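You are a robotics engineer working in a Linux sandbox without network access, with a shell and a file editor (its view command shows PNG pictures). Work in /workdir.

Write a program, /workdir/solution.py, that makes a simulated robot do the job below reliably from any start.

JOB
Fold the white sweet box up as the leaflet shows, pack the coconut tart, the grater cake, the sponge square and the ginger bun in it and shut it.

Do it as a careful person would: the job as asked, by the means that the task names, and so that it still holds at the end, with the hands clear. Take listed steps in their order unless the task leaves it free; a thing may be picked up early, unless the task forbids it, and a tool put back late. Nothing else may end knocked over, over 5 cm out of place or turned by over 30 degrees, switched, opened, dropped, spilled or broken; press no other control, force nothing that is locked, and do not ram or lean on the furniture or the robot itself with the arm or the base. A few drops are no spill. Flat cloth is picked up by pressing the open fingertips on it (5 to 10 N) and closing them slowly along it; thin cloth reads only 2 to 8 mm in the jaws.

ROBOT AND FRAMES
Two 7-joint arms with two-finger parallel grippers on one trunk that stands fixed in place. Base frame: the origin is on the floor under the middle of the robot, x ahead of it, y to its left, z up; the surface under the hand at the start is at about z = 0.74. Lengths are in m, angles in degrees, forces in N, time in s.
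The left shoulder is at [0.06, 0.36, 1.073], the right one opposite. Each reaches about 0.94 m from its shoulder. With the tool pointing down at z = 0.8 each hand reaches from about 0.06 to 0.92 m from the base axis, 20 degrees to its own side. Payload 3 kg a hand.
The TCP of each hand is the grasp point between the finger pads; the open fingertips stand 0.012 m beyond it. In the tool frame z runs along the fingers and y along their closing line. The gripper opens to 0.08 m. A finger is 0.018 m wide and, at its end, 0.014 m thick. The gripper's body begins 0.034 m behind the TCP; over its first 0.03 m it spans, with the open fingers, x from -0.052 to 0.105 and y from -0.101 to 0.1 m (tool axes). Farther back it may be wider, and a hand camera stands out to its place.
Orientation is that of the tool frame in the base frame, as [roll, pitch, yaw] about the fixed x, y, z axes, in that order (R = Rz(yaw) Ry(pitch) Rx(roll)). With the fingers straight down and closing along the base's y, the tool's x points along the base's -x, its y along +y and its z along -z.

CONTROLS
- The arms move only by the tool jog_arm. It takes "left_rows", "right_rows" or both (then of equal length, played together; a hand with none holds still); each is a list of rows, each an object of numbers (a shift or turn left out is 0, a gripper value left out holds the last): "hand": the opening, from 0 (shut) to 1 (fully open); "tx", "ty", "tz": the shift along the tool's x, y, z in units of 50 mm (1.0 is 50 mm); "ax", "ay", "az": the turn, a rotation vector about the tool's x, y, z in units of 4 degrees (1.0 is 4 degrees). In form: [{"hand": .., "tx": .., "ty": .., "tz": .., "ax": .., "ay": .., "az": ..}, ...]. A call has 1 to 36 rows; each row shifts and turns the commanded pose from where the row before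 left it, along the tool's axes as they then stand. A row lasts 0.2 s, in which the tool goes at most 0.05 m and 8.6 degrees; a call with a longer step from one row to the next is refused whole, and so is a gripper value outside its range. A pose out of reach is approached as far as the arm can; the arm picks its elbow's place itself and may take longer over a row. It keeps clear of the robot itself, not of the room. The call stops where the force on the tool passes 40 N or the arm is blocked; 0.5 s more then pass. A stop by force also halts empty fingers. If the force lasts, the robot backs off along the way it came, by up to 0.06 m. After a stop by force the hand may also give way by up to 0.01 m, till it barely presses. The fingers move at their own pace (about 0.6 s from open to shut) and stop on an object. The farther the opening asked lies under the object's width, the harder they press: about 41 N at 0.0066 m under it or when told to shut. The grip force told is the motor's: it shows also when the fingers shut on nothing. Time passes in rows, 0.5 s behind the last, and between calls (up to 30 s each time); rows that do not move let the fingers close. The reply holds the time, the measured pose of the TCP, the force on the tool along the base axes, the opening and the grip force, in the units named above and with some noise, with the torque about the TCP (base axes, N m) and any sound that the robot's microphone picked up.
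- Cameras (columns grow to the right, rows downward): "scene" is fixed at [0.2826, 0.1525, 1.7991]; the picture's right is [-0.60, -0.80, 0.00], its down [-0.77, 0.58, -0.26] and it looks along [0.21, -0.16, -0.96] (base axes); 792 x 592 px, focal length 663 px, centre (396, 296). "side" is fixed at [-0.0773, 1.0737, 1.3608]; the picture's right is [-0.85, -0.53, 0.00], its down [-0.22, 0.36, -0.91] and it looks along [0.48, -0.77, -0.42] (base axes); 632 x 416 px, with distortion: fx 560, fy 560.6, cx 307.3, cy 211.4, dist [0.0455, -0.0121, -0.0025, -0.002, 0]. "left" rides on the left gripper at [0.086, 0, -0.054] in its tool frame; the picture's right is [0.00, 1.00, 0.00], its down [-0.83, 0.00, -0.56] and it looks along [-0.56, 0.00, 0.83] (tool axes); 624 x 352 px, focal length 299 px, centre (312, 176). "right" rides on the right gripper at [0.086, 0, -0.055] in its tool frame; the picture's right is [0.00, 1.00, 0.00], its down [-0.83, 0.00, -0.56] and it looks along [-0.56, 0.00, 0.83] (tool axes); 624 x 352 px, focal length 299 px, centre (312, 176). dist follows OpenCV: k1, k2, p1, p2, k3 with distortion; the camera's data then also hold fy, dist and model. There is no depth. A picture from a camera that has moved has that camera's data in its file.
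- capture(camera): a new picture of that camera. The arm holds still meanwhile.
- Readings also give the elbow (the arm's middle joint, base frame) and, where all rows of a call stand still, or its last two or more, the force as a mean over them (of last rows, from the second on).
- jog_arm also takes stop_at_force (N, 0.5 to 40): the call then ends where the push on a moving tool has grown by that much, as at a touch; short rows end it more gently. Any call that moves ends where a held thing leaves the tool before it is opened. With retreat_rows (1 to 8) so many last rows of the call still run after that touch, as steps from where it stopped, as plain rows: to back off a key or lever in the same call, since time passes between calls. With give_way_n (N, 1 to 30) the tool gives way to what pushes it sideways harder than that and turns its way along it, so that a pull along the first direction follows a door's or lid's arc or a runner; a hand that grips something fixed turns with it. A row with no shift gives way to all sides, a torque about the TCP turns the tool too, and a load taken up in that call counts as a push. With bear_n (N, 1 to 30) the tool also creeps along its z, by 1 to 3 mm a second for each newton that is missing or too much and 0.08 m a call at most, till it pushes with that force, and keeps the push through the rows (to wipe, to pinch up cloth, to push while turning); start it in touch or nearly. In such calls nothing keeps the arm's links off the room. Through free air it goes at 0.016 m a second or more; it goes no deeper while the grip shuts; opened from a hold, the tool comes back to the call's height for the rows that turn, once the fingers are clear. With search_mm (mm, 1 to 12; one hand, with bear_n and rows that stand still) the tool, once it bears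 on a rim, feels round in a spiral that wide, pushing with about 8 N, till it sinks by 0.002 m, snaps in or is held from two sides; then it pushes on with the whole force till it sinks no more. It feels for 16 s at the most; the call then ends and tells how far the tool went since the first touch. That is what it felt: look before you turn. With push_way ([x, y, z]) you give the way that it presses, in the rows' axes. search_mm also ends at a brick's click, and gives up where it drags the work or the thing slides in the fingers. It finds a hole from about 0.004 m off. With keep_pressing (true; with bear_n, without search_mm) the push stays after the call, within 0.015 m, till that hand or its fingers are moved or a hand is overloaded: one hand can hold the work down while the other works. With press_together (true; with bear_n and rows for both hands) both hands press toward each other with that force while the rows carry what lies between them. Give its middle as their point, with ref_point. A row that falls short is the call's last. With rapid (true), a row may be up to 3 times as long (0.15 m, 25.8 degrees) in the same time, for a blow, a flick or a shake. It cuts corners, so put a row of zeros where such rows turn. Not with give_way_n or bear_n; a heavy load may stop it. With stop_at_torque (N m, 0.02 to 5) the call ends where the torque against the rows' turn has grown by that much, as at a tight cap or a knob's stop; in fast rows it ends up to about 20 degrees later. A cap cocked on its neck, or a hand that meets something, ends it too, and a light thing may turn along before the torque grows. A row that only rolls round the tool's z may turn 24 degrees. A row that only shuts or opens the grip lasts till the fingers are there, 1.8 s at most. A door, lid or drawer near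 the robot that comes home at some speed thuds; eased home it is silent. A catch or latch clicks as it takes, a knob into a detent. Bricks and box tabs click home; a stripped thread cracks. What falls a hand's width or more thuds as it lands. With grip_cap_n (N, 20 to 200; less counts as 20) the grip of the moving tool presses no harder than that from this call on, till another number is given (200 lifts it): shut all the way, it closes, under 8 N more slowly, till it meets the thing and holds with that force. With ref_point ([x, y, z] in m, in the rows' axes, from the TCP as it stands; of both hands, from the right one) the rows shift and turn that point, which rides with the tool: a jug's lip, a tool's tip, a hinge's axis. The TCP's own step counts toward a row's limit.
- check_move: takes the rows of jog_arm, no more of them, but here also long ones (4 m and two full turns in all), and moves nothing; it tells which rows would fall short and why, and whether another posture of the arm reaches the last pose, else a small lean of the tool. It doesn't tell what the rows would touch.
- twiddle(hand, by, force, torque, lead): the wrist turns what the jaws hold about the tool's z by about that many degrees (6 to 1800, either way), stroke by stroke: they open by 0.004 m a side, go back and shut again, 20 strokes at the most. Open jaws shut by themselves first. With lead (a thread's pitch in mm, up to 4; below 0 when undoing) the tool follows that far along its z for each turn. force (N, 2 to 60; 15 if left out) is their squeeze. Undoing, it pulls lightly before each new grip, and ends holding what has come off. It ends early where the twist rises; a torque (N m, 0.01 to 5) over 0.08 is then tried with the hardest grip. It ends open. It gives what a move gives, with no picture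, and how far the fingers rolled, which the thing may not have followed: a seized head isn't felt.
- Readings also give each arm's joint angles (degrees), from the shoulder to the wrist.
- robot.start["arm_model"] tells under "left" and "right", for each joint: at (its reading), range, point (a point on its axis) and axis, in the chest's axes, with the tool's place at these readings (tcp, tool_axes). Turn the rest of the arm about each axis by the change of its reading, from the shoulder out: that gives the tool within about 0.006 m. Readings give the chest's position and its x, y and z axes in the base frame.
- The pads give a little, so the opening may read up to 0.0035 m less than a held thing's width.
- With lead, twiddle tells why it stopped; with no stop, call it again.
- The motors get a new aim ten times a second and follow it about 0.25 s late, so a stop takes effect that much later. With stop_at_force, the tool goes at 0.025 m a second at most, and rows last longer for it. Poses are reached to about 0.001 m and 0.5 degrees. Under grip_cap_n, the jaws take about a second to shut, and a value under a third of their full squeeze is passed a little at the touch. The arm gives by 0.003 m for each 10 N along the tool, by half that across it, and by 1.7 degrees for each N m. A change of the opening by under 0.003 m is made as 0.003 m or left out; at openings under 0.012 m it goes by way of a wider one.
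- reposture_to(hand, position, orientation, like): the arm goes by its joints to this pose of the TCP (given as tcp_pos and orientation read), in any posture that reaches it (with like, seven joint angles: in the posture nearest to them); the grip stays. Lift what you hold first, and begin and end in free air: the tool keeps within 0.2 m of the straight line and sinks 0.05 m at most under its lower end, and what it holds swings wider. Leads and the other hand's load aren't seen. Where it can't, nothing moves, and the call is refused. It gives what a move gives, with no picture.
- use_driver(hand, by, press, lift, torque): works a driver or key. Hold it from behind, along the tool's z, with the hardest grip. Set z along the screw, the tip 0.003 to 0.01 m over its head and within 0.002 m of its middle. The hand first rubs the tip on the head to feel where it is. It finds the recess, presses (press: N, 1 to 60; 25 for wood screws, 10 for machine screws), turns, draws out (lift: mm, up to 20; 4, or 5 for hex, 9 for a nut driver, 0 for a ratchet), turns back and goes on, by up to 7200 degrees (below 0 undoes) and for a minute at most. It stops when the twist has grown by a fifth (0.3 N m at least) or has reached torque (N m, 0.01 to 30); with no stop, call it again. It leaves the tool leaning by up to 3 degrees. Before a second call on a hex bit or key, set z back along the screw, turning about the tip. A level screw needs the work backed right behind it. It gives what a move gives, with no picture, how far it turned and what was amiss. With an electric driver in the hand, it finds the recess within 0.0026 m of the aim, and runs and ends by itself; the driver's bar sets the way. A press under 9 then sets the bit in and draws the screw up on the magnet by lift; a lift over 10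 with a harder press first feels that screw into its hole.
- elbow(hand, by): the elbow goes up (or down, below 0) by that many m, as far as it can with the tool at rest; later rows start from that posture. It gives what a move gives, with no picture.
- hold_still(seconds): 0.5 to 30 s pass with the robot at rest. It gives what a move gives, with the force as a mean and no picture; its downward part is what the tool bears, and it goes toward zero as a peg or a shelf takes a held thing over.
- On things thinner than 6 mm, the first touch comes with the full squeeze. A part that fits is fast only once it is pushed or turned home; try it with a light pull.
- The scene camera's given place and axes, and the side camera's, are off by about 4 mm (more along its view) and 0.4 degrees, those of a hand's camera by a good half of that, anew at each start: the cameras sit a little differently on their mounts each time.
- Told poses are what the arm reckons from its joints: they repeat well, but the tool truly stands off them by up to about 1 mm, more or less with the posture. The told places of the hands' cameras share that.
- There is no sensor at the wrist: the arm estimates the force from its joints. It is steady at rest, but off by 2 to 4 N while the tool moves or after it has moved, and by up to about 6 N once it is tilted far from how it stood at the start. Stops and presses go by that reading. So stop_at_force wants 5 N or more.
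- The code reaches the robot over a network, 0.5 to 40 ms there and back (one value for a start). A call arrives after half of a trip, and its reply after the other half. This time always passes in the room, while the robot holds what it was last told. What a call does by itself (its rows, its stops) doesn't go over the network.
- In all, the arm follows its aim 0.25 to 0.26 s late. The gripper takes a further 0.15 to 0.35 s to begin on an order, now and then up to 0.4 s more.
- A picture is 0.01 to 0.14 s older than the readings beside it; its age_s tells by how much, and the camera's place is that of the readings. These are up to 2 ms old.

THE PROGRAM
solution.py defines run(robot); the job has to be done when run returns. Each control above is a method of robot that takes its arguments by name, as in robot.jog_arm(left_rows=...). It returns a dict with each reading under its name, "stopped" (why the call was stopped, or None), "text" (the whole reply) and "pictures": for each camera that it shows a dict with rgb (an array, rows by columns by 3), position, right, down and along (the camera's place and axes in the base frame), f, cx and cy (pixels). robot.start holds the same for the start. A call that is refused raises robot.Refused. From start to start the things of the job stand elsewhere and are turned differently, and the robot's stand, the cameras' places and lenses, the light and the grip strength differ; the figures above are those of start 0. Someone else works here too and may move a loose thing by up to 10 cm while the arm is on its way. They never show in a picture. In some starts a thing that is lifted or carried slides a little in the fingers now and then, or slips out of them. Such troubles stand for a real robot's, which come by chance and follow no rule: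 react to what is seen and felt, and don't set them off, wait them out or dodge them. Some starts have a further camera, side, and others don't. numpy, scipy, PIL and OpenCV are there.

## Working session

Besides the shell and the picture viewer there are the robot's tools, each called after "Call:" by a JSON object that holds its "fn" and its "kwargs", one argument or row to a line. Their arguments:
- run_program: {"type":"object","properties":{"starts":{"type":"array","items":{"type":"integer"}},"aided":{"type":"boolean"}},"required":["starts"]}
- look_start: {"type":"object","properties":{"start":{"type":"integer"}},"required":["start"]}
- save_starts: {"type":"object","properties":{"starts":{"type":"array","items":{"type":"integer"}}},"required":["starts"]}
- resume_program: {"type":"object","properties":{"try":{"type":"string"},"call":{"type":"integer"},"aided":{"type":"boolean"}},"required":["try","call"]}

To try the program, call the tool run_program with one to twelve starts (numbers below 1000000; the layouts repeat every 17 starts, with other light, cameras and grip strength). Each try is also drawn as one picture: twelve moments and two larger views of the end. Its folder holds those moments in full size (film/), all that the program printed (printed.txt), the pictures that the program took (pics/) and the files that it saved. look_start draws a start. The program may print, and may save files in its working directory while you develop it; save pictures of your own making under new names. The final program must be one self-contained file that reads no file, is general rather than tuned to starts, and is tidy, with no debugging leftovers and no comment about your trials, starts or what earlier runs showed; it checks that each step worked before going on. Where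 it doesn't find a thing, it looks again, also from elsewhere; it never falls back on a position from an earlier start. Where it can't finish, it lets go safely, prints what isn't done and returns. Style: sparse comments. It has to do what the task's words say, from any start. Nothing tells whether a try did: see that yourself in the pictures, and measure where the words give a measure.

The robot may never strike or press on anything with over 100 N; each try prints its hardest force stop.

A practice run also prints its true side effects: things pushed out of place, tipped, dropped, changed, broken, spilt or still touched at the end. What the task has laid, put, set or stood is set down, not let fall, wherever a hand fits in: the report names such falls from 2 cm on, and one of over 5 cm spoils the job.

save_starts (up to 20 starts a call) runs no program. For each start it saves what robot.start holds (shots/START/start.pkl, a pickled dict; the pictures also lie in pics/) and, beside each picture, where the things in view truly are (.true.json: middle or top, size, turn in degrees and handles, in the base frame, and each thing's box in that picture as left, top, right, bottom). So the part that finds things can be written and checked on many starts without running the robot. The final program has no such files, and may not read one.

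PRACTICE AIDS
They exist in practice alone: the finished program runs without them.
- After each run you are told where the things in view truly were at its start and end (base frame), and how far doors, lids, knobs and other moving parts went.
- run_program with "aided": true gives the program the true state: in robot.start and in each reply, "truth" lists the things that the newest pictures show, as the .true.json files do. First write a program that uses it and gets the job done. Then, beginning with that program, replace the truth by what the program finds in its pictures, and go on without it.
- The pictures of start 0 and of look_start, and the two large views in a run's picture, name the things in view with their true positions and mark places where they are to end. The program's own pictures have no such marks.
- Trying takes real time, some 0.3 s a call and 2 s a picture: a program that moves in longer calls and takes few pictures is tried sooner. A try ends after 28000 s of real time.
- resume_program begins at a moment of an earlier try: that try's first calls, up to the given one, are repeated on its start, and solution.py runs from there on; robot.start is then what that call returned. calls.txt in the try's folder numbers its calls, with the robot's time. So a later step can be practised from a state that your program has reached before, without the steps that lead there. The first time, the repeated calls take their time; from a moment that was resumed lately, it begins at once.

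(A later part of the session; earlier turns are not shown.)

```bash
cd /workdir; ls; wc -l src/*.py; cat mk.sh res.sh xa.sh lg.sh; cat src/ed.py
```

```text
dev
fl.sh
inj2.txt
inj3.txt
lg.sh
log.txt
mk.sh
pics
res.sh
runs
shots
solution.py
src
src_v1
src_v2
src_v3
start0
sum.sh
tl.sh
world.pkl
x.sh
xa.sh
   467 src/a_core.py
    84 src/b_box.py
   403 src/c_sight.py
    38 src/cal.py
    46 src/cal2.py
    51 src/chain.py
     6 src/cr.py
  1098 src/d_steps.py
    79 src/dbg.py
     4 src/e_run.py
     6 src/ed.py
     8 src/ends.py
    21 src/es.py
    26 src/et.py
    11 src/inj.py
    49 src/off.py
    15 src/plan_pic.py
    37 src/sim.py
    10 src/sv.py
    17 src/t_all.py
     9 src/t_survey.py
    19 src/t_x.py
    26 src/t_x_grip.py
    20 src/vf.py
    14 src/vl.py
    16 src/vs.py
  2580 total
#!/bin/sh
cd /workdir/src
if [ "$1" = final ]; then cat a_core.py b_box.py c_sight.py d_steps.py e_run.py | grep -v '#D$' | grep -v '^ *self\.st(' ; else cat a_core.py b_box.py c_sight.py d_steps.py dbg.py $1.py; fi > ../solution.py
#!/bin/sh
# res.sh rundir n [tries]: build a test program that goes on from state<n>.pkl
cd /workdir; ./mk.sh t_all
python - "$@" <<'PY'
import sys,base64
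d,n=sys.argv[1:3]; t=sys.argv[3] if len(sys.argv)>3 else 1
open('/workdir/solution.py','a').write(f"\nTRIES={t}\nRESUME=({n},{base64.b64encode(open(f'{d}/state{n}.pkl','rb').read())!r})\n")
PY
#!/bin/sh
# xa.sh rundir stateN 'body'
./res.sh $1 $2 1; cat >> solution.py <<E
def run(robot):
    b=Bot(robot); b.note(robot.start)
    import base64
    n,blob=RESUME; st,aim,*_=pickle.loads(base64.b64decode(blob)); b.n=0
    for k,v in st.items(): setattr(b,k,v)
    b.aim[b.holder]=aim[b.holder]
    hand='right'; b.cap('scene'); b.st('start',hand)
$3
E
python -c "import solution"
#!/bin/sh
cd /workdir; d=$(ls -d runs/* | tail -1); echo $d; sed -E "${2:+s/($2)\??=[0-9-]+ //g}" $d/log.txt | cut -c1-${1:-220}; grep -A12 Traceback $d/printed.txt | tail -12; date +%T
def sub(f,a,b,n=1):
    f='/workdir/src/'+{'A':'a_core.py','B':'b_box.py','C':'c_sight.py','D':'d_steps.py','G':'dbg.py'}.get(f,f)
    s=open(f).read(); assert s.count(a)>=1,(f,a); assert n==0 or s.count(a)==n,(f,a,s.count(a)); open(f,'w').write(s.replace(a,b))
def cut(f,a,b,new):
    f='/workdir/src/'+{'A':'a_core.py','B':'b_box.py','C':'c_sight.py','D':'d_steps.py','G':'dbg.py'}.get(f,f)
    s=open(f).read(); assert s.count(a)==1,(f,a,s.count(a)); i=s.index(a); j=s.index(b,i+1); open(f,'w').write(s[:i]+new+s[j:])
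```

```bash
cd /workdir; sed -n 1,420p src/d_steps.py
```

```text
# ---------------------------------------------------------------- poses on the box
# A "ways" function gives the variants of one hand's job: for each key, the poses that it has to pass.

def gaze(point, yaw, distance, lean=0.0):
    """The pose from which the hand's camera looks at a point, facing yaw."""
    return at(point, LENS + distance * V(-0.56, 0, 0.83), tool(yaw, lean))


def foot(u, v, z, R, width=0):
    """The pose with the lowest corner of the fingertips at height z and their middle over (u, v)."""
    drop = 9 * abs(R[2, 0]) + (width / 2 + 14) * abs(R[2, 1])
    return at((u, v, z + drop), (0, 0, 12), R)


def raised(pose, z=80):
    return V(*pose[0][:2], z), pose[1]


def from_above(*poses, height=70):
    return [moved(poses[0], dz=height), *poses]


def hold_ways(places, yaws, leans, width=70, z=3):
    """Ways to press the card down with the fingertips."""
    return {(u, v, yaw, lean, roll): from_above(foot(u, v, z, tool(yaw, lean, roll), width))
            for u, v in places for yaw in yaws for lean, roll in leans}


class Crease:
    """A crease on the table at (u, v), whose panel lies toward yaw when flat; roll turns the hand round."""

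    def __init__(self, u, v, yaw, length, roll=0):
        self.point, self.axes, self.length, self.roll = V(u, v, 1.5), Rz(yaw), length, roll

    def pose(self, out, up, lean, across=0.0, depth=12.0):
        """The jaws close across the crease; (out, up) is where the point (across, depth) of the tool goes."""
        lean = Ry(lean)
        p = V(out, 0, up) - lean @ V(across, 0, -depth)
        return self.point + self.axes @ p, self.axes @ lean @ tool(-90, 0, self.roll)

    def pad(self, a, squeeze):
        """The outer pad of the open jaws pressing on the panel's edge."""
        return self.pose(self.length * cosd(a) + 1.5 * sind(a) - squeeze, self.length * sind(a) - 3.5, 3, 37)

    def bite(self, a, lean, depth):
        """The panel's edge between the jaws, which need not lie along it."""
        slant = abs(90 - lean - a)
        r = self.length - (depth + 3 * sind(slant)) / cosd(slant) / 2
        return self.pose(r * cosd(a), r * sind(a), lean, 0, 12 - depth / 2)

    def pinch(self, a, depth=11):
        return moved(self.bite(a, 90 - a, depth), dz=2)

    def lay(self, a, lean, push, width, r):
        """The outer fingertip on the back of a panel that is bent far over."""
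        return self.pose(r * cosd(a) + 1.5 * sind(a), r * sind(a) - 1.5 * cosd(a) - push, lean, width / 2)


ROLLS = (0, 180)


def side(s, roll, v=0):
    return Crease(81.5 * s, v, 90 - 90 * s, 48.5, roll)


def front_end(roll):
    return Crease(0, -135.5, -90, 52.5, roll)


def front_wall(roll, v, z, across=0.0, lean=0.0):
    return Crease(0, 0, -90, 0, roll).pose(-v, z - 1.5, lean, across)


def flap(roll):
    return Crease(0, 298, 90, 40, roll)


def wing(s, roll):
    return Crease(77 * s, 235, 90 - 90 * s, 41, roll)


def stroke_ways():
    return {r: from_above(c.pad(0, -6), c.pad(0, 7), c.pad(50, 2)) for r in ROLLS for c in [side(1, r, 25)]}


def flip_ways(s):
    return {(r, top): from_above(c.bite(22, 22, 11), c.pinch(70), c.pinch(top))
            for top in (122, 110) for r in ROLLS for c in [side(s, r)]}


def tilted(crease, a):
    """The far side is held upright and lifted, so that the base turns up about the near side's crease."""
    return moved(crease.pinch(90), 163 * (cosd(a) - 1), 0, 163 * sind(a))


def tilt_ways():
    return {r: from_above(c.pinch(70), c.pinch(90), tilted(c, 46)) for r in ROLLS for c in [side(1, r, 22)]}


def overfold_pose(s, yaw, a):
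    """The shut fingers push a side far over."""
    u = 81.5 + (14 if yaw % 180 else 9) + 39 * cosd(a) + 1.5 * sind(a)
    return V(s * u, 10, 13.5 + 39 * sind(a) - 1.5 * cosd(a)), tool(yaw)


def overfold_ways(s, start=75):
    return {yaw: from_above(moved(way[0], 32 * s, 0, -6), *way)
            for yaw in (90, -90, 0, 180) for way in [[overfold_pose(s, yaw, a) for a in (start, 110, 166)]]}


EAR_TOP = {1: 158, -1: 108}


def ear_pose(s, e, roll, a, upright=86, lift=0):
    """The jaws, from above, on the ear at side s and end e."""
    name = f'{SIDES[s]} {ENDS[e]} ear'
    grasp = astride(s * (109 + e + lift), e * (129.5 + 4 * e), 90 - 90 * s, roll)
    return riding(name, {SIDES[s] + ' side': upright, name: a}, grasp)


def ear_ways(s, e, a=-5, side_angle=86):
    """The hand leans with a side that has sagged, or else stands it up."""
    return {(r, up): [ear_pose(s, e, r, a, up, 60)] + [ear_pose(s, e, r, b, up) for b in (a, 75, EAR_TOP[e])]
            for up in (min(side_angle, 86), 86) for r in (90, -90)}


def end_pose(roll, front, top):
    """The jaws on the end of the front wall's strip."""
    return moved(riding('inner', {'front': front, 'top': top}, astride(0, -177, -90, roll + 90)), dz=1)


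def front_ways():
    return {r: from_above(c.pad(0, -5), c.pad(0, 7), c.bite(25, 22, 11), end_pose(r, 0, 68), end_pose(r, 78, 32))
            for r in ROLLS for c in [front_end(r)]}


# front wall's angle, bend of the strip beyond it, and how far along that strip the finger is
ROLL_OVER = [(38, 32, 45), (50, 60, 45), (62, 80, 45), (74, 95, 44), (82, 108, 30), (86, 130, 30), (88, 155, 29)]


def roll_pose(roll, front, bend, along):
    """The inner finger pushes the strip over the top, then hooks it down."""
    top = min(bend - 14, 90)
    _, v, z = spot_on('inner', {'front': front, 'top': top, 'inner': bend - top}, 0, -135.5 - along, 0)
    return front_wall(roll, v - 14 * (front + bend < 180), z, -26)


def roll_ways(front=38, bend=32):
    return {r: from_above(moved(roll_pose(r, front, bend, 45), dv=-16), roll_pose(r, *ROLL_OVER[3]),
                          front_wall(r, -83.5, 5), height=45) for r in ROLLS}


def gather_ways():
    """Ways for the outer finger to stand the wall up again when its strip has sprung back."""
    return {r: from_above(front_wall(r, -130, 33, 38, 10), front_wall(r, -90, 40, 38, 12),
                          front_wall(r, -83.5, 5), height=45) for r in ROLLS}


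def tipped(pose, a, lift=0.0):
    """The pose when the tray is tipped about its front edge."""
    return moved(about(pose, (0, -88, 0), Rx(a)), dz=lift)


def tray_ways(tip=30):
    """Ways to hold the tray by its front wall."""
    return {(r, lean): from_above(g, tipped(g, tip, tip), g) for lean in (0, 20) for r in ROLLS
            for g in [about(front_wall(r, -83.5, 27.5), (0, -83.5, 40), Ry(-lean))]}


UPRIGHT = V(86, 4, -14)


def flap_pose(roll, back, lid, bend, tip=0, out=0):
    """The jaws on the flap."""
    grasp = astride(0, 323 + out, 90, roll + 90)
    return tipped(riding('flap', {'back': back, 'lid': lid, 'flap': bend}, grasp), tip, tip)


def flap_ways(back=0, lid=0, bend=0):
    tip = max(0, 30 - back - lid)
    return {r: [flap_pose(r, back, lid, bend, tip, 50), flap_pose(r, back, lid, bend, tip), flap_pose(r, *UPRIGHT),
                c.pinch(70, 15), c.pinch(122, 15), c.pose(-30, 5, 0)] for r in ROLLS for c in [flap(r)]}


def wing_ways(s):
    return {r: [c.pose(35, 130, 0), c.pinch(70, 15), c.pinch(122, 15)] for r in ROLLS for c in [wing(s, r)]}


def behind(total, tip=0):
    """The shut fingers on the outside of the lid, which stands at the angle `total` to the base."""
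    R = tool(90, np.interp(total + tip, (35, 55, 90, 130, 180), (55, 45, 30, 22, 8)))
    lid = np.interp(total, (0, 40, 90, 140, 180), (0, 8, 20, 50, 90))
    r = np.interp(total, (0, 90, 140, 180), (130, 148, 140, 135))
    p, P = tipped(riding('lid', {'back': total - lid, 'lid': lid}, (V(0, 135.5 + r, 0), np.eye(3))), tip, tip)
    return at(p - 9 * abs(P[:, 2] @ R[:, 0]) * P[:, 2], (0, 0, 12), R)


def raise_ways(start, tip, top):
    first = behind(start, tip)
    return {0: [moved(first, dv=75, dz=30), first, behind(start + 25, tip), behind(70), behind(top)]}


def rim_ways():
    return {0: from_above(at((0, -88, 51), (0, 0, 12), tool(-90, 35, 180)))}


def cheek(s, back, lid, u, lean):
    """A corner of the shut fingertips on a wing, at the distance u from the middle."""
    R = tool(90 - 102 * s, lean, 180)
    corner = np.sign(R.T @ V(-s, -0.01, 0)) * V(9, 14, 0) + V(0, 0, 12)
    return at(spot_on('lid', {'back': back, 'lid': lid}, s * u, 263.5, 23.5), corner, R)


LID_PATH = [(62, 28), (75, 36), (82, 46), (86, 58), (88, 72), (89, 77)]


def cheek_ways(s, back=43, lid=17):
    return {lean: from_above(cheek(s, back, lid, 115, lean), cheek(s, back, lid, 77, lean), cheek(s, 80, 40, 77, lean),
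                             cheek(s, 88, 72, 77, lean), height=40) for lean in (22, 15)}


def lid_press(lid, yaw):
    return at(spot_on('lid', {'back': 90, 'lid': lid}, 0, 270.5, 0), (0, 0, 12), tool(yaw))


def press_ways(lid=67):
    return {yaw: from_above(lid_press(lid, yaw), lid_press(90, yaw), height=55) for yaw in (0, 180, 90, -90)}


def place_ways():
    return {yaw: [(V(u, 36, z), tool(yaw + 90 * (u < 0))) for u in (34, -34) for z in (110, 23)] for yaw in [45]}


# stage: (the hand that holds, its ways, the ways of each job of the other hand)
PAIRS = {'stroke': ('right', hold_ways([(-45, -45)], (225, 250, 200), [(25, 180), (35, 180)]), stroke_ways()),
         'tilt': ('right', hold_ways([(-104, -45)], (225, 200), [(25, 180)], 0), tilt_ways()),
         'back': ('right', hold_ways([(0, -174)], [-90], [(10, 0), (5, 180)]),
                  *[ways for s in SIDES for ways in (overfold_ways(s), ear_ways(s, 1))]),
         'front': ('left', hold_ways([(0, 126)], [90], [(18, 180), (25, 0)]),
                   ear_ways(1, -1), ear_ways(-1, -1), front_ways(), roll_ways()),
         'lid': ('right', tray_ways(), flap_ways(), wing_ways(1), wing_ways(-1), raise_ways(-22, 30, 100)),
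         'bend': ('right', rim_ways(), raise_ways(20, 0, 135)),
         'shut': ('right', cheek_ways(-1), cheek_ways(1))}
SINGLES = {'far flip': (flip_ways(1), HANDS), 'near flip': (flip_ways(-1), HANDS), 'pack': (place_ways(), ['right'])}


# ---------------------------------------------------------------- handling the card

class Hands(Eyes):
    """Moves that several steps share."""

    def peek(self, hands, point, yaws, distance=330, leans=(0, 20, -12)):
        """Bring a hand's camera to bear on a point of the work frame."""
        ways = {(yaw, lean): [gaze(point, yaw, distance, lean)] for yaw in yaws for lean in leans}
        return self.start(self.choose(ways, hands))

    def arrive(self, plan):
        """Go to the plan's first pose and look again from there; a held box may also be checked by the other cameras."""
        hand = self.start(plan, busy=self.holder is not None)
        try:
            shift = self.look(hand, self.holder or 'scene')
        except Trouble:
            if not self.holder:
                raise
            shift = self.look(self.holder, 'scene')
        if shift > 20:
            raise Trouble('the box has been moved')
        return hand

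    def begin(self, ways):
        """Choose a way for a job of the free hand, or of either, and go there; gives the hand and the way's key."""
        plan = self.choose(ways, [OTHER[self.holder]], True) if self.holder else self.choose(ways)
        return self.arrive(plan), plan.key

    def pair(self, stage):
        return self.choose_pair(*PAIRS[stage], together=stage == 'shut')

    def hold_down(self, stage, width=70, depth=8):
        plan = self.pair(stage)[0]
        hand = self.arrive(plan)
        self.grip(hand, width)
        self.go(hand, moved(plan.poses[-1], dz=6))
        self.holder = hand
        self.go(hand, moved(plan.poses[-1], dz=-depth), step=3)
        self.st('hold', hand)  #D
        if self.lag(hand)[2] < depth / 3:
            raise Trouble('the fingers do not bear on the card')

    def seize(self, hand, pose, thickness=2, opening=32, back=35):
        """Come in along the fingers and shut them on the card."""
        self.go(hand, (pose[0] - back * pose[1][:, 2], pose[1]), width=opening)
        self.wait(0.5)
        self.go(hand, pose, step=15)
        self.grip(hand, 0)
        self.st('seize', hand)  #D
        self.feel(hand, thickness)

    def feel(self, hand, thickness=2, slant=2.5):
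        if not thickness - 1.2 < self.width(hand) < thickness + slant:
            raise Trouble('the card is not in the jaws')

    def let_go(self, hand, height=70):
        """Free the hand from the card and lift it."""
        if 1 < self.width(hand) < 20:
            self.grip(hand, self.width(hand) + 20)
        elif self.pose(hand)[0][2] > 280:
            return
        p, R = self.pose(hand)
        p = p - 22 * R[:, 2]
        self.go(hand, (p, R), step=6)
        self.go(hand, (p + V(0, 0, height - 20), R))
        self.holder = None if hand == self.holder else self.holder

    def withdraw(self):
        """Let go of everything and put both arms aside."""
        for hand in sorted(HANDS, key=lambda hand: hand == self.holder):
            self.let_go(hand)
        self.holder = None
        self.park_both()

    def check(self, name, low, high, *cameras, loose=()):
        """Look at a crease that has been worked; it has to rest between two angles."""
        self.look(*cameras, loose=(name, *loose))
        if not low < self.angles[name] < high:
            raise Trouble(f'the {name} rests at {self.angles[name]:.0f} degrees')

    def drag(self, hand, crease, top, push):
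        """Press a pad on a flat panel's edge till the arm gives by `push`, and take it up; gives the pad's offset."""
        squeeze = push + 1.3
        self.go(hand, crease.pad(0, -3), step=3)
        for a in (0, *span(0, min(top, 24), 4), *span(min(top, 24), top, 8)):
            self.go(hand, crease.pad(a, squeeze), step=2.5)
            'drag' in PEEK and self.st('drag %d %.1f' % (a, squeeze), *HANDS)  #D
            squeeze += np.clip(np.interp(a, (16, 28), (push, 2.2)) - self.lag(hand) @ crease.axes[:, 0], -1.5, 1)
        return squeeze

    def stroke(self, hand, crease, top, push=3.2):
        """Raise a flat panel by its edge; True if that stayed on the pad.

        Eased down from a first small lift, the edge stays just off the table, so that the pad gets under its corner."""
        self.grip(hand, 74)
        self.go(hand, moved(crease.pad(0, -5), dz=6))
        self.go(hand, crease.pad(0, -4), step=3)
        self.st('table', hand)  #D
        crease.point[2] += np.clip(self.lag(hand)[2] - 2, -1.5, 2)
        squeeze = self.drag(hand, crease, 8, push)
        self.go(hand, crease.pad(4, squeeze), step=2)
        self.go(hand, crease.pad(4, -3), step=2)
        self.st('prelude', hand)  #D
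        squeeze = self.drag(hand, crease, top, push)
        self.wait(1.5)
        self.st('stroke', hand)  #D
        held = self.last[hand + '_grip_force'] > 1.2
        self.go(hand, crease.pad(top, min(squeeze, 1)), crease.pad(top * 0.7, -1), crease.pad(top * 0.4, -7), step=6)
        self.shift(hand, dz=50)
        return held

    def flip(self, hand, crease, a):
        """Shut the jaws on a slightly raised panel and lift, so that it turns up between them."""
        lean = min(22, a) if a < 45 else max(90 - a, -20)
        depth = min(11, (crease.length * sind(a) - 1.5 - 14 * sind(lean)) / cosd(lean))
        self.grip(hand, 34)
        self.go(hand, moved(crease.bite(a, lean, depth), dz=8))
        self.go(hand, crease.bite(a, lean, depth), step=3)
        self.grip(hand, 0)
        self.st('shut', hand)  #D
        self.go(hand, *[moved(crease.bite(b, lean, depth), dz=1) for b in span(a - 1, 90 - lean, 10)], step=6)
        self.wait(0.5)
        self.st('flip', hand)  #D
        self.feel(hand, slant=8)
        return 90 - lean, depth

    def swing(self, hand, crease, a, b, depth=11):
        self.go(hand, *[crease.pinch(c, depth) for c in span(a - 0.1, b, 5)], step=8, turn=5)

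    def bend(self, hand, crease, a, top, depth=11):
        """Bend a held panel over, let the crease take a set and ease the panel back; gives its likely angle."""
        self.swing(hand, crease, a, top, depth)
        self.wait(4)
        self.st('bent', hand)  #D
        self.feel(hand, slant=8)
        self.swing(hand, crease, top, 0.6 * top, depth)
        self.let_go(hand)
        return 0.59 * top - 3

    # ------------------------------------------------------------ finding room on the table

    def clearance(self, spot, overhang=15):
        """How far the box would be there from other things, and from hanging too far over the table's edge."""
        P = np.vstack([(C + np.roll(C, 1, 0) * t) / (1 + t) for C in corners(self.angles).values() for t in (0, 0.5, 2)])
        P = V(*spot[:2], self.table) + P @ Rz(spot[2]).T
        others = self.blocks(but=('tray', 'lid', *self.packed))
        x, low, high = self.top
        to_edge = min(P[:, 0].min() - x, P[:, 1].min() - low, high - P[:, 1].max())
        return min(block_gap(P, others).min(), overhang + to_edge)

    def room(self, spot, stages):
        """The least room that the arms would have for some stages with the box there; failing ones go to the front."""
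        here, self.spot = self.spot, V(*spot)
        try:
            least = np.inf
            for stage in list(stages):
                least = min(least, (self.pair(stage)[0] if stage in PAIRS else self.choose(*SINGLES[stage])).room)
            return least
        except Trouble:
            stages.insert(0, stages.pop(stages.index(stage)))
            return 0
        finally:
            self.spot = here

    def slide_path(self, spot):
        """Spots on a way to another that keeps off other things, or None."""
        least = min(self.clearance(self.spot), 12) - 3
        for via in ((self.spot + spot) / 2, V(*spot[:2], self.spot[2]), V(*self.spot[:2], spot[2]),
                    V(self.spot[0], spot[1], self.spot[2]), V(spot[0], *self.spot[1:])):
            way = [a + (b - a) * t for a, b in ((self.spot, via), (via, spot)) for t in (0.25, 0.5, 0.75, 1)]
            if min(map(self.clearance, way)) > least:
                return way
```

```bash
cd /workdir; sed -n 420,780p src/d_steps.py
```

```text
                return way
        return None

    def along(self, pose, spot):
        """Where a pose ends up when it goes with the box to another spot."""
        return self.local((V(*spot[:2], self.table) + Rz(spot[2]) @ pose[0], Rz(spot[2]) @ pose[1]))

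    def make_room(self, best, *stages):
        """Move the box, if need be, to where the arms can do the first of the stages, and if possible all."""
        def fine(spot, stages, margin):
            return self.clearance(spot) > margin - 8 and self.room(spot, stages) > margin

        if fine(self.spot, [stages[0]], 10):
            return
        spots = V(*best) + grid(np.arange(-160, 101, 32), np.arange(-105, 211, 35), np.arange(-36, 37, 12))
        from_best, from_here = (np.linalg.norm((spots - s) * (1, 1, 3), axis=1) for s in (best, self.spot))
        spots = spots[np.argsort(from_best + 0.2 * from_here)]
        spots = [spot for spot in spots if self.clearance(spot) > 12][:90]
        for wanted, margin, count in ((list(stages), 15, 20), ([stages[0]], 15, 45), ([stages[0]], 3, 90)):
            if margin < 10 and fine(self.spot, wanted, margin):
                return
            for spot in spots[:count]:
                if fine(spot, wanted, margin) and self.carry(spot):
                    return
        if self.room(self.spot, [stages[0]]) <= 0:
            raise Trouble('there is no room to go on')

    def carry(self, spot):
        """Slide the box to a spot by a side, or by its front wall once that is made; False if there is no way."""
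        way, walled = self.slide_path(spot), self.angles['front'] > 80
        if walled:
            handles = {key: (poses[1], tipped(poses[1], 3, 3)) for key, poses in tray_ways().items()}
        else:
            handles = {(s, r): (g, moved(g, dz=1.5)) for s in SIDES for a in [self.angles[SIDES[s] + ' side']] if a > 50
                       for r in ROLLS for g in [side(s, r, 40).pinch(a, 14)]}
        try:
            plan = way and self.choose({key: from_above(g) + [self.along(up, s) for s in way[1::2]]
                                        for key, (g, up) in handles.items()})
        except Trouble:
            return False
        if not plan:
            return False
        log(self.n, 'carry', self.spot, spot)  #D
        hand, (g, up) = self.arrive(plan), handles[plan.key]
        self.seize(hand, g, 9 if walled else 2)
        self.go(hand, up, *[self.along(up, s) for s in way], self.along(g, spot), step=14, turn=3)
        self.spot = V(*spot)
        self.note_box()
        self.let_go(hand)
        self.look(hand, 'scene')
        return True

    def nudge(self):
        """Push the flat blank by an edge to where its far side can be folded."""
        stages, least = ['far flip', 'stroke'], min(self.clearance(self.spot, 200), 12) - 3
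        for reach in (30, 55, 80, 110, 150):
            for yaw, edge in ((0, (130, 65)), (-90, (0, -191)), (180, (-130, 65)), (90, (0, 338))):
                d = Rz(yaw)[:, 0]
                spot = self.spot - reach * self.axes @ d
                if self.clearance(spot, 130) < least or self.room(spot, stages) < 15:
                    continue
                push = {(lean, r): [foot(*(edge + d[:2] * (9 + k)), z, tool(yaw, lean, r), 76)
                                    for k, z in ((10, 70), (10, 5), (10, 0), (-reach, 0))]
                        for lean in (0, -12) for r in ROLLS}
                try:
                    plan = self.choose(push)
                except Trouble:
                    continue
                log(self.n, 'nudge', yaw, reach)  #D
                hand = self.arrive(plan)
                self.grip(hand, 76)
                self.go(hand, plan.poses[1])
                self.go(hand, plan.poses[2], step=3)
                self.go(hand, plan.poses[3], step=6)
                self.st('nudged', hand)  #D
                self.spot = self.spot - reach * self.axes @ d
                self.go(hand, moved(self.pose(hand), *(5 * d[:2]), 5), moved(self.pose(hand), dz=70))
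                return self.look(hand, 'scene')
        raise Trouble('there is no room to lift the side')


# ---------------------------------------------------------------- the job

# where both arms reach best: for the tray's walls, for the lid, and for shutting
TRAY_SPOT, LID_SPOT, SHUT_SPOT = (560, 200, 4), (575, 195, 2), (560, 120, 20)
TRIES = 4


class Job(Hands):
    def __init__(self, robot):
        super().__init__(robot)
        self.done, self.packed, self.worked = set(), set(), ()
        self.outlooks = cycle([(560, 250, -150), (640, 380, -60), (520, 130, -300)])

    def once(self, step, *args):
        if (step.__name__, *args) not in self.done:
            log(self.n, '==', step.__name__, *args, 't=%.0f' % self.last['t'])  #D
            step(*args)
            self.done.add((step.__name__, *args))
            self.worked, self.barred = (), {hand: [] for hand in HANDS}

    def overlook(self, hand, x, y, distance):
        """Bring a hand's camera high over a place on the table."""
        self.start(self.choose({0: [self.local(gaze((x, y, self.table), 0, distance, 18))]}, [hand]))

    def survey(self):
        """Find the table, what stands on it and the blank; each further look is from other places."""
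        self.park_both()
        views = [self.view('scene')]
        for x, *ys in islice(self.outlooks, 2):
            for hand, y in zip(HANDS, ys):
                self.overlook(hand, x, y, 500)
            views += [self.view(hand) for hand in HANDS]
            self.find_top(views)
            if self.find_leaflet(views) & self.find_board(views):
                break
        self.search_box(self.blind(views), (self.top[0] - 20, 800), (-100, 500), (-75, 75))
        self.note_box()
        close = views[:1]
        for hand, v in zip(HANDS, (140, -140)):
            for yaws in ((-80, -55, -30), (0, 25), (80, 55, 110)):
                with suppress(Trouble):
                    plan = self.choose({(yaw, lean): [gaze((80, v, 0), yaw, d, lean) for d in (330, 150)]
                                        for yaw in yaws for lean in (0, 20, -12)}, [hand])
                    close.append(self.view(self.start(plan)))
                    self.go(hand, plan.poses[1])
                    close.append(self.view(hand))
                    self.go(hand, plan.poses[0])
        if self.fit(self.blind(close)) < 0.7:
            raise Trouble('the blank was not found')
        self.learn(1)
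        self.doubt = dict.fromkeys(CREASES, 0.7)
        self.note_box()
        for name in SWEETS:
            self.find_sweet(views, name)

    def lift_far_side(self):
        if self.room(self.spot, ['far flip', 'stroke']) < 8:
            self.nudge()
        self.hold_down('stroke')
        hand, roll = self.begin(stroke_ways())
        for push in (4.4, 5.4, 3.2, 6, 4.8):
            held = self.stroke(hand, side(1, roll, 25), 53, push)
            self.expect('far side', 22 if held else 4)
            self.look(hand, self.holder, loose=['far side'])
            if self.angles['far side'] > 14:
                return self.let_go(self.holder)
        raise Trouble('the far side slips off the pad')

    def fold_side(self, s):
        name = SIDES[s] + ' side'
        self.worked = ['far side', name]
        if self.angles[name] < 12:
            self.lift_far_side() if s > 0 else self.lift_near_side()
        hand, (roll, top) = self.begin(flip_ways(s))
        a, depth = self.flip(hand, side(s, roll), self.angles[name])
        self.expect(name, self.bend(hand, side(s, roll), a, top, depth))
        self.check(name, 52, 100, hand, 'scene')

    def lift_near_side(self):
        self.make_room(TRAY_SPOT, 'tilt', 'near flip', 'back', 'front', 'lid')
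        self.hold_down('tilt', 0)
        hand, roll = self.begin(tilt_ways())
        crease = side(1, roll, 22)
        self.seize(hand, crease.pinch(70), opening=40)
        self.swing(hand, crease, 70, 90)
        self.go(hand, *[tilted(crease, t) for t in span(0, 48, 8)], step=10)
        self.wait(3)
        self.st('tilt', *HANDS)  #D
        self.feel(hand)
        self.go(hand, *[tilted(crease, t) for t in span(48, 24, 8)], step=15)
        holder = self.holder
        self.shift(holder, dz=30, step=6)
        self.shift(holder, -30, -60, 50)
        self.holder = None
        self.go(hand, tilted(crease, 12), tilted(crease, 2), step=15)
        self.go(hand, tilted(crease, 0), step=3)
        self.swing(hand, crease, 90, 70)
        self.let_go(hand)
        self.expect('near side', 20)
        self.check('near side', 12, 45, *CAMERAS)
        self.make_room(TRAY_SPOT, 'near flip', 'back', 'front', 'lid')

    def fold_back_corners(self):
        self.make_room(TRAY_SPOT, 'back', 'front', 'lid')
        self.hold_down('back', 78, 9)
        for s in SIDES:
            self.once(self.overfold_side, s)
        for s in SIDES:
            self.once(self.fold_ear, s, 1)
        self.let_go(self.holder)

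    def overfold_side(self, s):
        """Push a side so far over that it rests upright."""
        name = SIDES[s] + ' side'
        self.worked, start = [name], min(self.angles[name] + 18, 89)
        ways = overfold_ways(s, start)
        hand, yaw = self.begin(ways)
        self.grip(hand, 0)
        self.go(hand, ways[yaw][1], step=25)
        self.go(hand, *[overfold_pose(s, yaw, a) for a in span(start - 10, 146, 10)], step=10)
        for a in span(146, 167, 2.5):
            if self.lag(hand)[2] < 8.3 and self.height(hand) > 34.8:
                self.go(hand, overfold_pose(s, yaw, a))
        self.wait(4)
        self.st('over', hand)  #D
        height = self.height(hand)
        back = [overfold_pose(s, yaw, a) for a in span(160, 88, 10)]
        self.go(hand, *back, moved(back[-1], 8 * s), step=15)
        self.shift(hand, dz=60)
        self.expect(name, 86)
        for end in ENDS.values():
            self.expect(f'{SIDES[s]} {end} ear', -10, 6)
        self.check(name, 76, 100, hand, self.holder)
        if height > 36.5:
            raise Trouble(f'the {name} did not go far enough over')

    def fold_ear(self, s, e):
        name, top = f'{SIDES[s]} {ENDS[e]} ear', EAR_TOP[e]
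        self.worked = [name]
        a = self.angles[name]
        hand, (roll, upright) = self.begin(ear_ways(s, e, a, self.angles[SIDES[s] + ' side']))

        def turn(a, b):
            self.go(hand, *[ear_pose(s, e, roll, c, upright) for c in span(a, b, 8)], turn=8.3)

        self.seize(hand, ear_pose(s, e, roll, a, upright), opening=36)
        turn(a - 5, top)
        self.wait(3)
        self.st('ear', hand)  #D
        self.feel(hand)
        turn(top, 0.59 * top)
        self.let_go(hand, 60)
        self.expect(name, 0.59 * top - 3)
        self.check(name, 0.59 * top - 18, 0.59 * top + 15, hand, self.holder)

    def fold_front(self):
        self.make_room(TRAY_SPOT, 'front', 'lid')
        self.hold_down('front', depth=7)
        for s in SIDES:
            self.once(self.fold_ear, s, -1)
        if self.angles['front'] < 25:
            self.once(self.raise_front)
        self.worked = ['front', 'top', 'inner', 'far front ear', 'near front ear']
        front, bend = self.angles['front'], self.angles['top'] + self.angles['inner']
        hand, roll = self.roll_front(front, bend) if front < 80 and bend < 98 else self.gather_front()
        try:
            self.lock_front(hand, roll)
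        except Trouble:
            # the strip springs back and would wedge between half-open jaws
            self.angles.update(front=50, top=48, inner=60)
            self.grip(hand, 36)
            self.go(hand, front_wall(roll, -55, 16), width=76, step=8)
            raise
        self.let_go(hand, 100)
        for name in (*self.worked, 'far side', 'near side'):
            self.expect(name, 89.5, 1)

    def raise_front(self):
        self.worked = ['front', 'top']
        hand, roll = self.begin(front_ways())
        crease = front_end(roll)
        for _ in range(6):
            if self.angles['top'] + self.angles['inner'] > 16:
                break
            held = self.stroke(hand, crease, 68)
            self.expect('top', 21 if held else 4)
            self.expect('inner', 1 if held else 0, 1)
            self.look(hand, self.holder, loose=['top'])
        else:
            raise Trouble('the front strip slips off the pad')
        self.flip(hand, crease, self.angles['top'] + self.angles['inner'])
        self.go(hand, *[end_pose(roll, 78 * t, 68 - 36 * t) for t in span(0, 1, 0.085)], step=8, turn=5)
        self.wait(3)
        self.st('front up', hand)  #D
        self.feel(hand)
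        self.go(hand, *[end_pose(roll, front, 32) for front in span(78, 46, 8)], step=10)
        self.let_go(hand, 50)
        for name, a in (('front', 38), ('top', 26), ('inner', 6), ('far side', 84), ('near side', 84),
                        ('far front ear', 63), ('near front ear', 63)):
            self.expect(name, a, 4)
        self.check('front', 25, 70, hand, self.holder, loose=['top'])

    def ease(self, hand, pose):
        """Push the strip to a pose; where it catches on the ears, let them slip back and push again."""
        for _ in range(4):
            self.go(hand, pose, step=6)
            self.st('roll', hand)  #D
            if self.lag(hand)[2] < 7.5:
                return
            self.shift(hand, 0, -8, 12, step=6)
            self.st('eased', hand)  #D
        raise Trouble('the strip catches on the ears')

    def roll_front(self, front, bend):
        ways = roll_ways(front, bend)
        hand, roll = self.begin(ways)
        self.grip(hand, 52)
        self.go(hand, ways[roll][1], step=20)
        for stage in ROLL_OVER:
            if sum(stage[:2]) > front + bend:
                self.ease(hand, roll_pose(roll, *stage))
        self.go(hand, front_wall(roll, -85, 31), width=36, step=6)
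        return hand, roll

    def gather_front(self):
        ways = gather_ways()
        hand, roll = self.begin(ways)
        self.grip(hand, 76)
        self.go(hand, *ways[roll][1:3], step=8)
        self.st('gather', hand)  #D
        for width, z, lean in ((62, 40, 12), (48, 38, 10), (36, 30, 0)):
            self.go(hand, front_wall(roll, -91, z, width / 2, lean), width=width, step=5)
            self.st('gather', hand)  #D
        return hand, roll

    def lock_front(self, hand, roll):
        """Pinch the wall together; held lightly, its tabs stand over their slots, and the palm presses them home."""
        self.go(hand, front_wall(roll, -74, 17), step=4)
        self.st('hooked', hand)  #D
        self.let_go(self.holder)
        for z in (16, 11, 10, 10):
            self.go(hand, front_wall(roll, -83.5, z), step=3)
            self.grip(hand, 0)
            self.wait(2)
            self.st('pinched', hand)  #D
            shut = self.width(hand) < 10.5
            self.grip(hand, self.width(hand) + 5)
            if shut:
                break
        for width in (8.3, 7.8, 7.2, 8.6, 6.5, 8, 5.5, 7.5, 9, 7):
            self.go(hand, front_wall(roll, -83.5, 12), step=3)
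            self.grip(hand, width)
            self.wait(1)
            self.st('light', hand)  #D
            for z in (8, 5, 3, 1):
                if self.lag(hand)[2] < 7:
                    self.go(hand, front_wall(roll, -83.5, z), step=3)
            self.st('palm', hand)  #D
            self.grip(hand, 14)
            if self.clicks >= 2:
                break
        else:
            raise Trouble('the tabs do not click')
        self.go(hand, front_wall(roll, -83.5, 0), step=3)
        self.st('top', hand)  #D

    def fold_lid_parts(self):
        self.make_room(LID_SPOT, 'lid', 'bend')
        plan = self.pair('lid')[0]
        hand, self.grasp = self.arrive(plan), plan.poses[1]
        self.seize(hand, self.grasp, 9, 34)
        self.holder = hand
        try:
            self.once(self.fold_flap)
            for s in SIDES:
                self.once(self.fold_wing, s)
            self.raise_lid(100)
        except Trouble:
            self.let_go(OTHER[hand])
            self.go(hand, self.grasp, step=8, turn=4)
```

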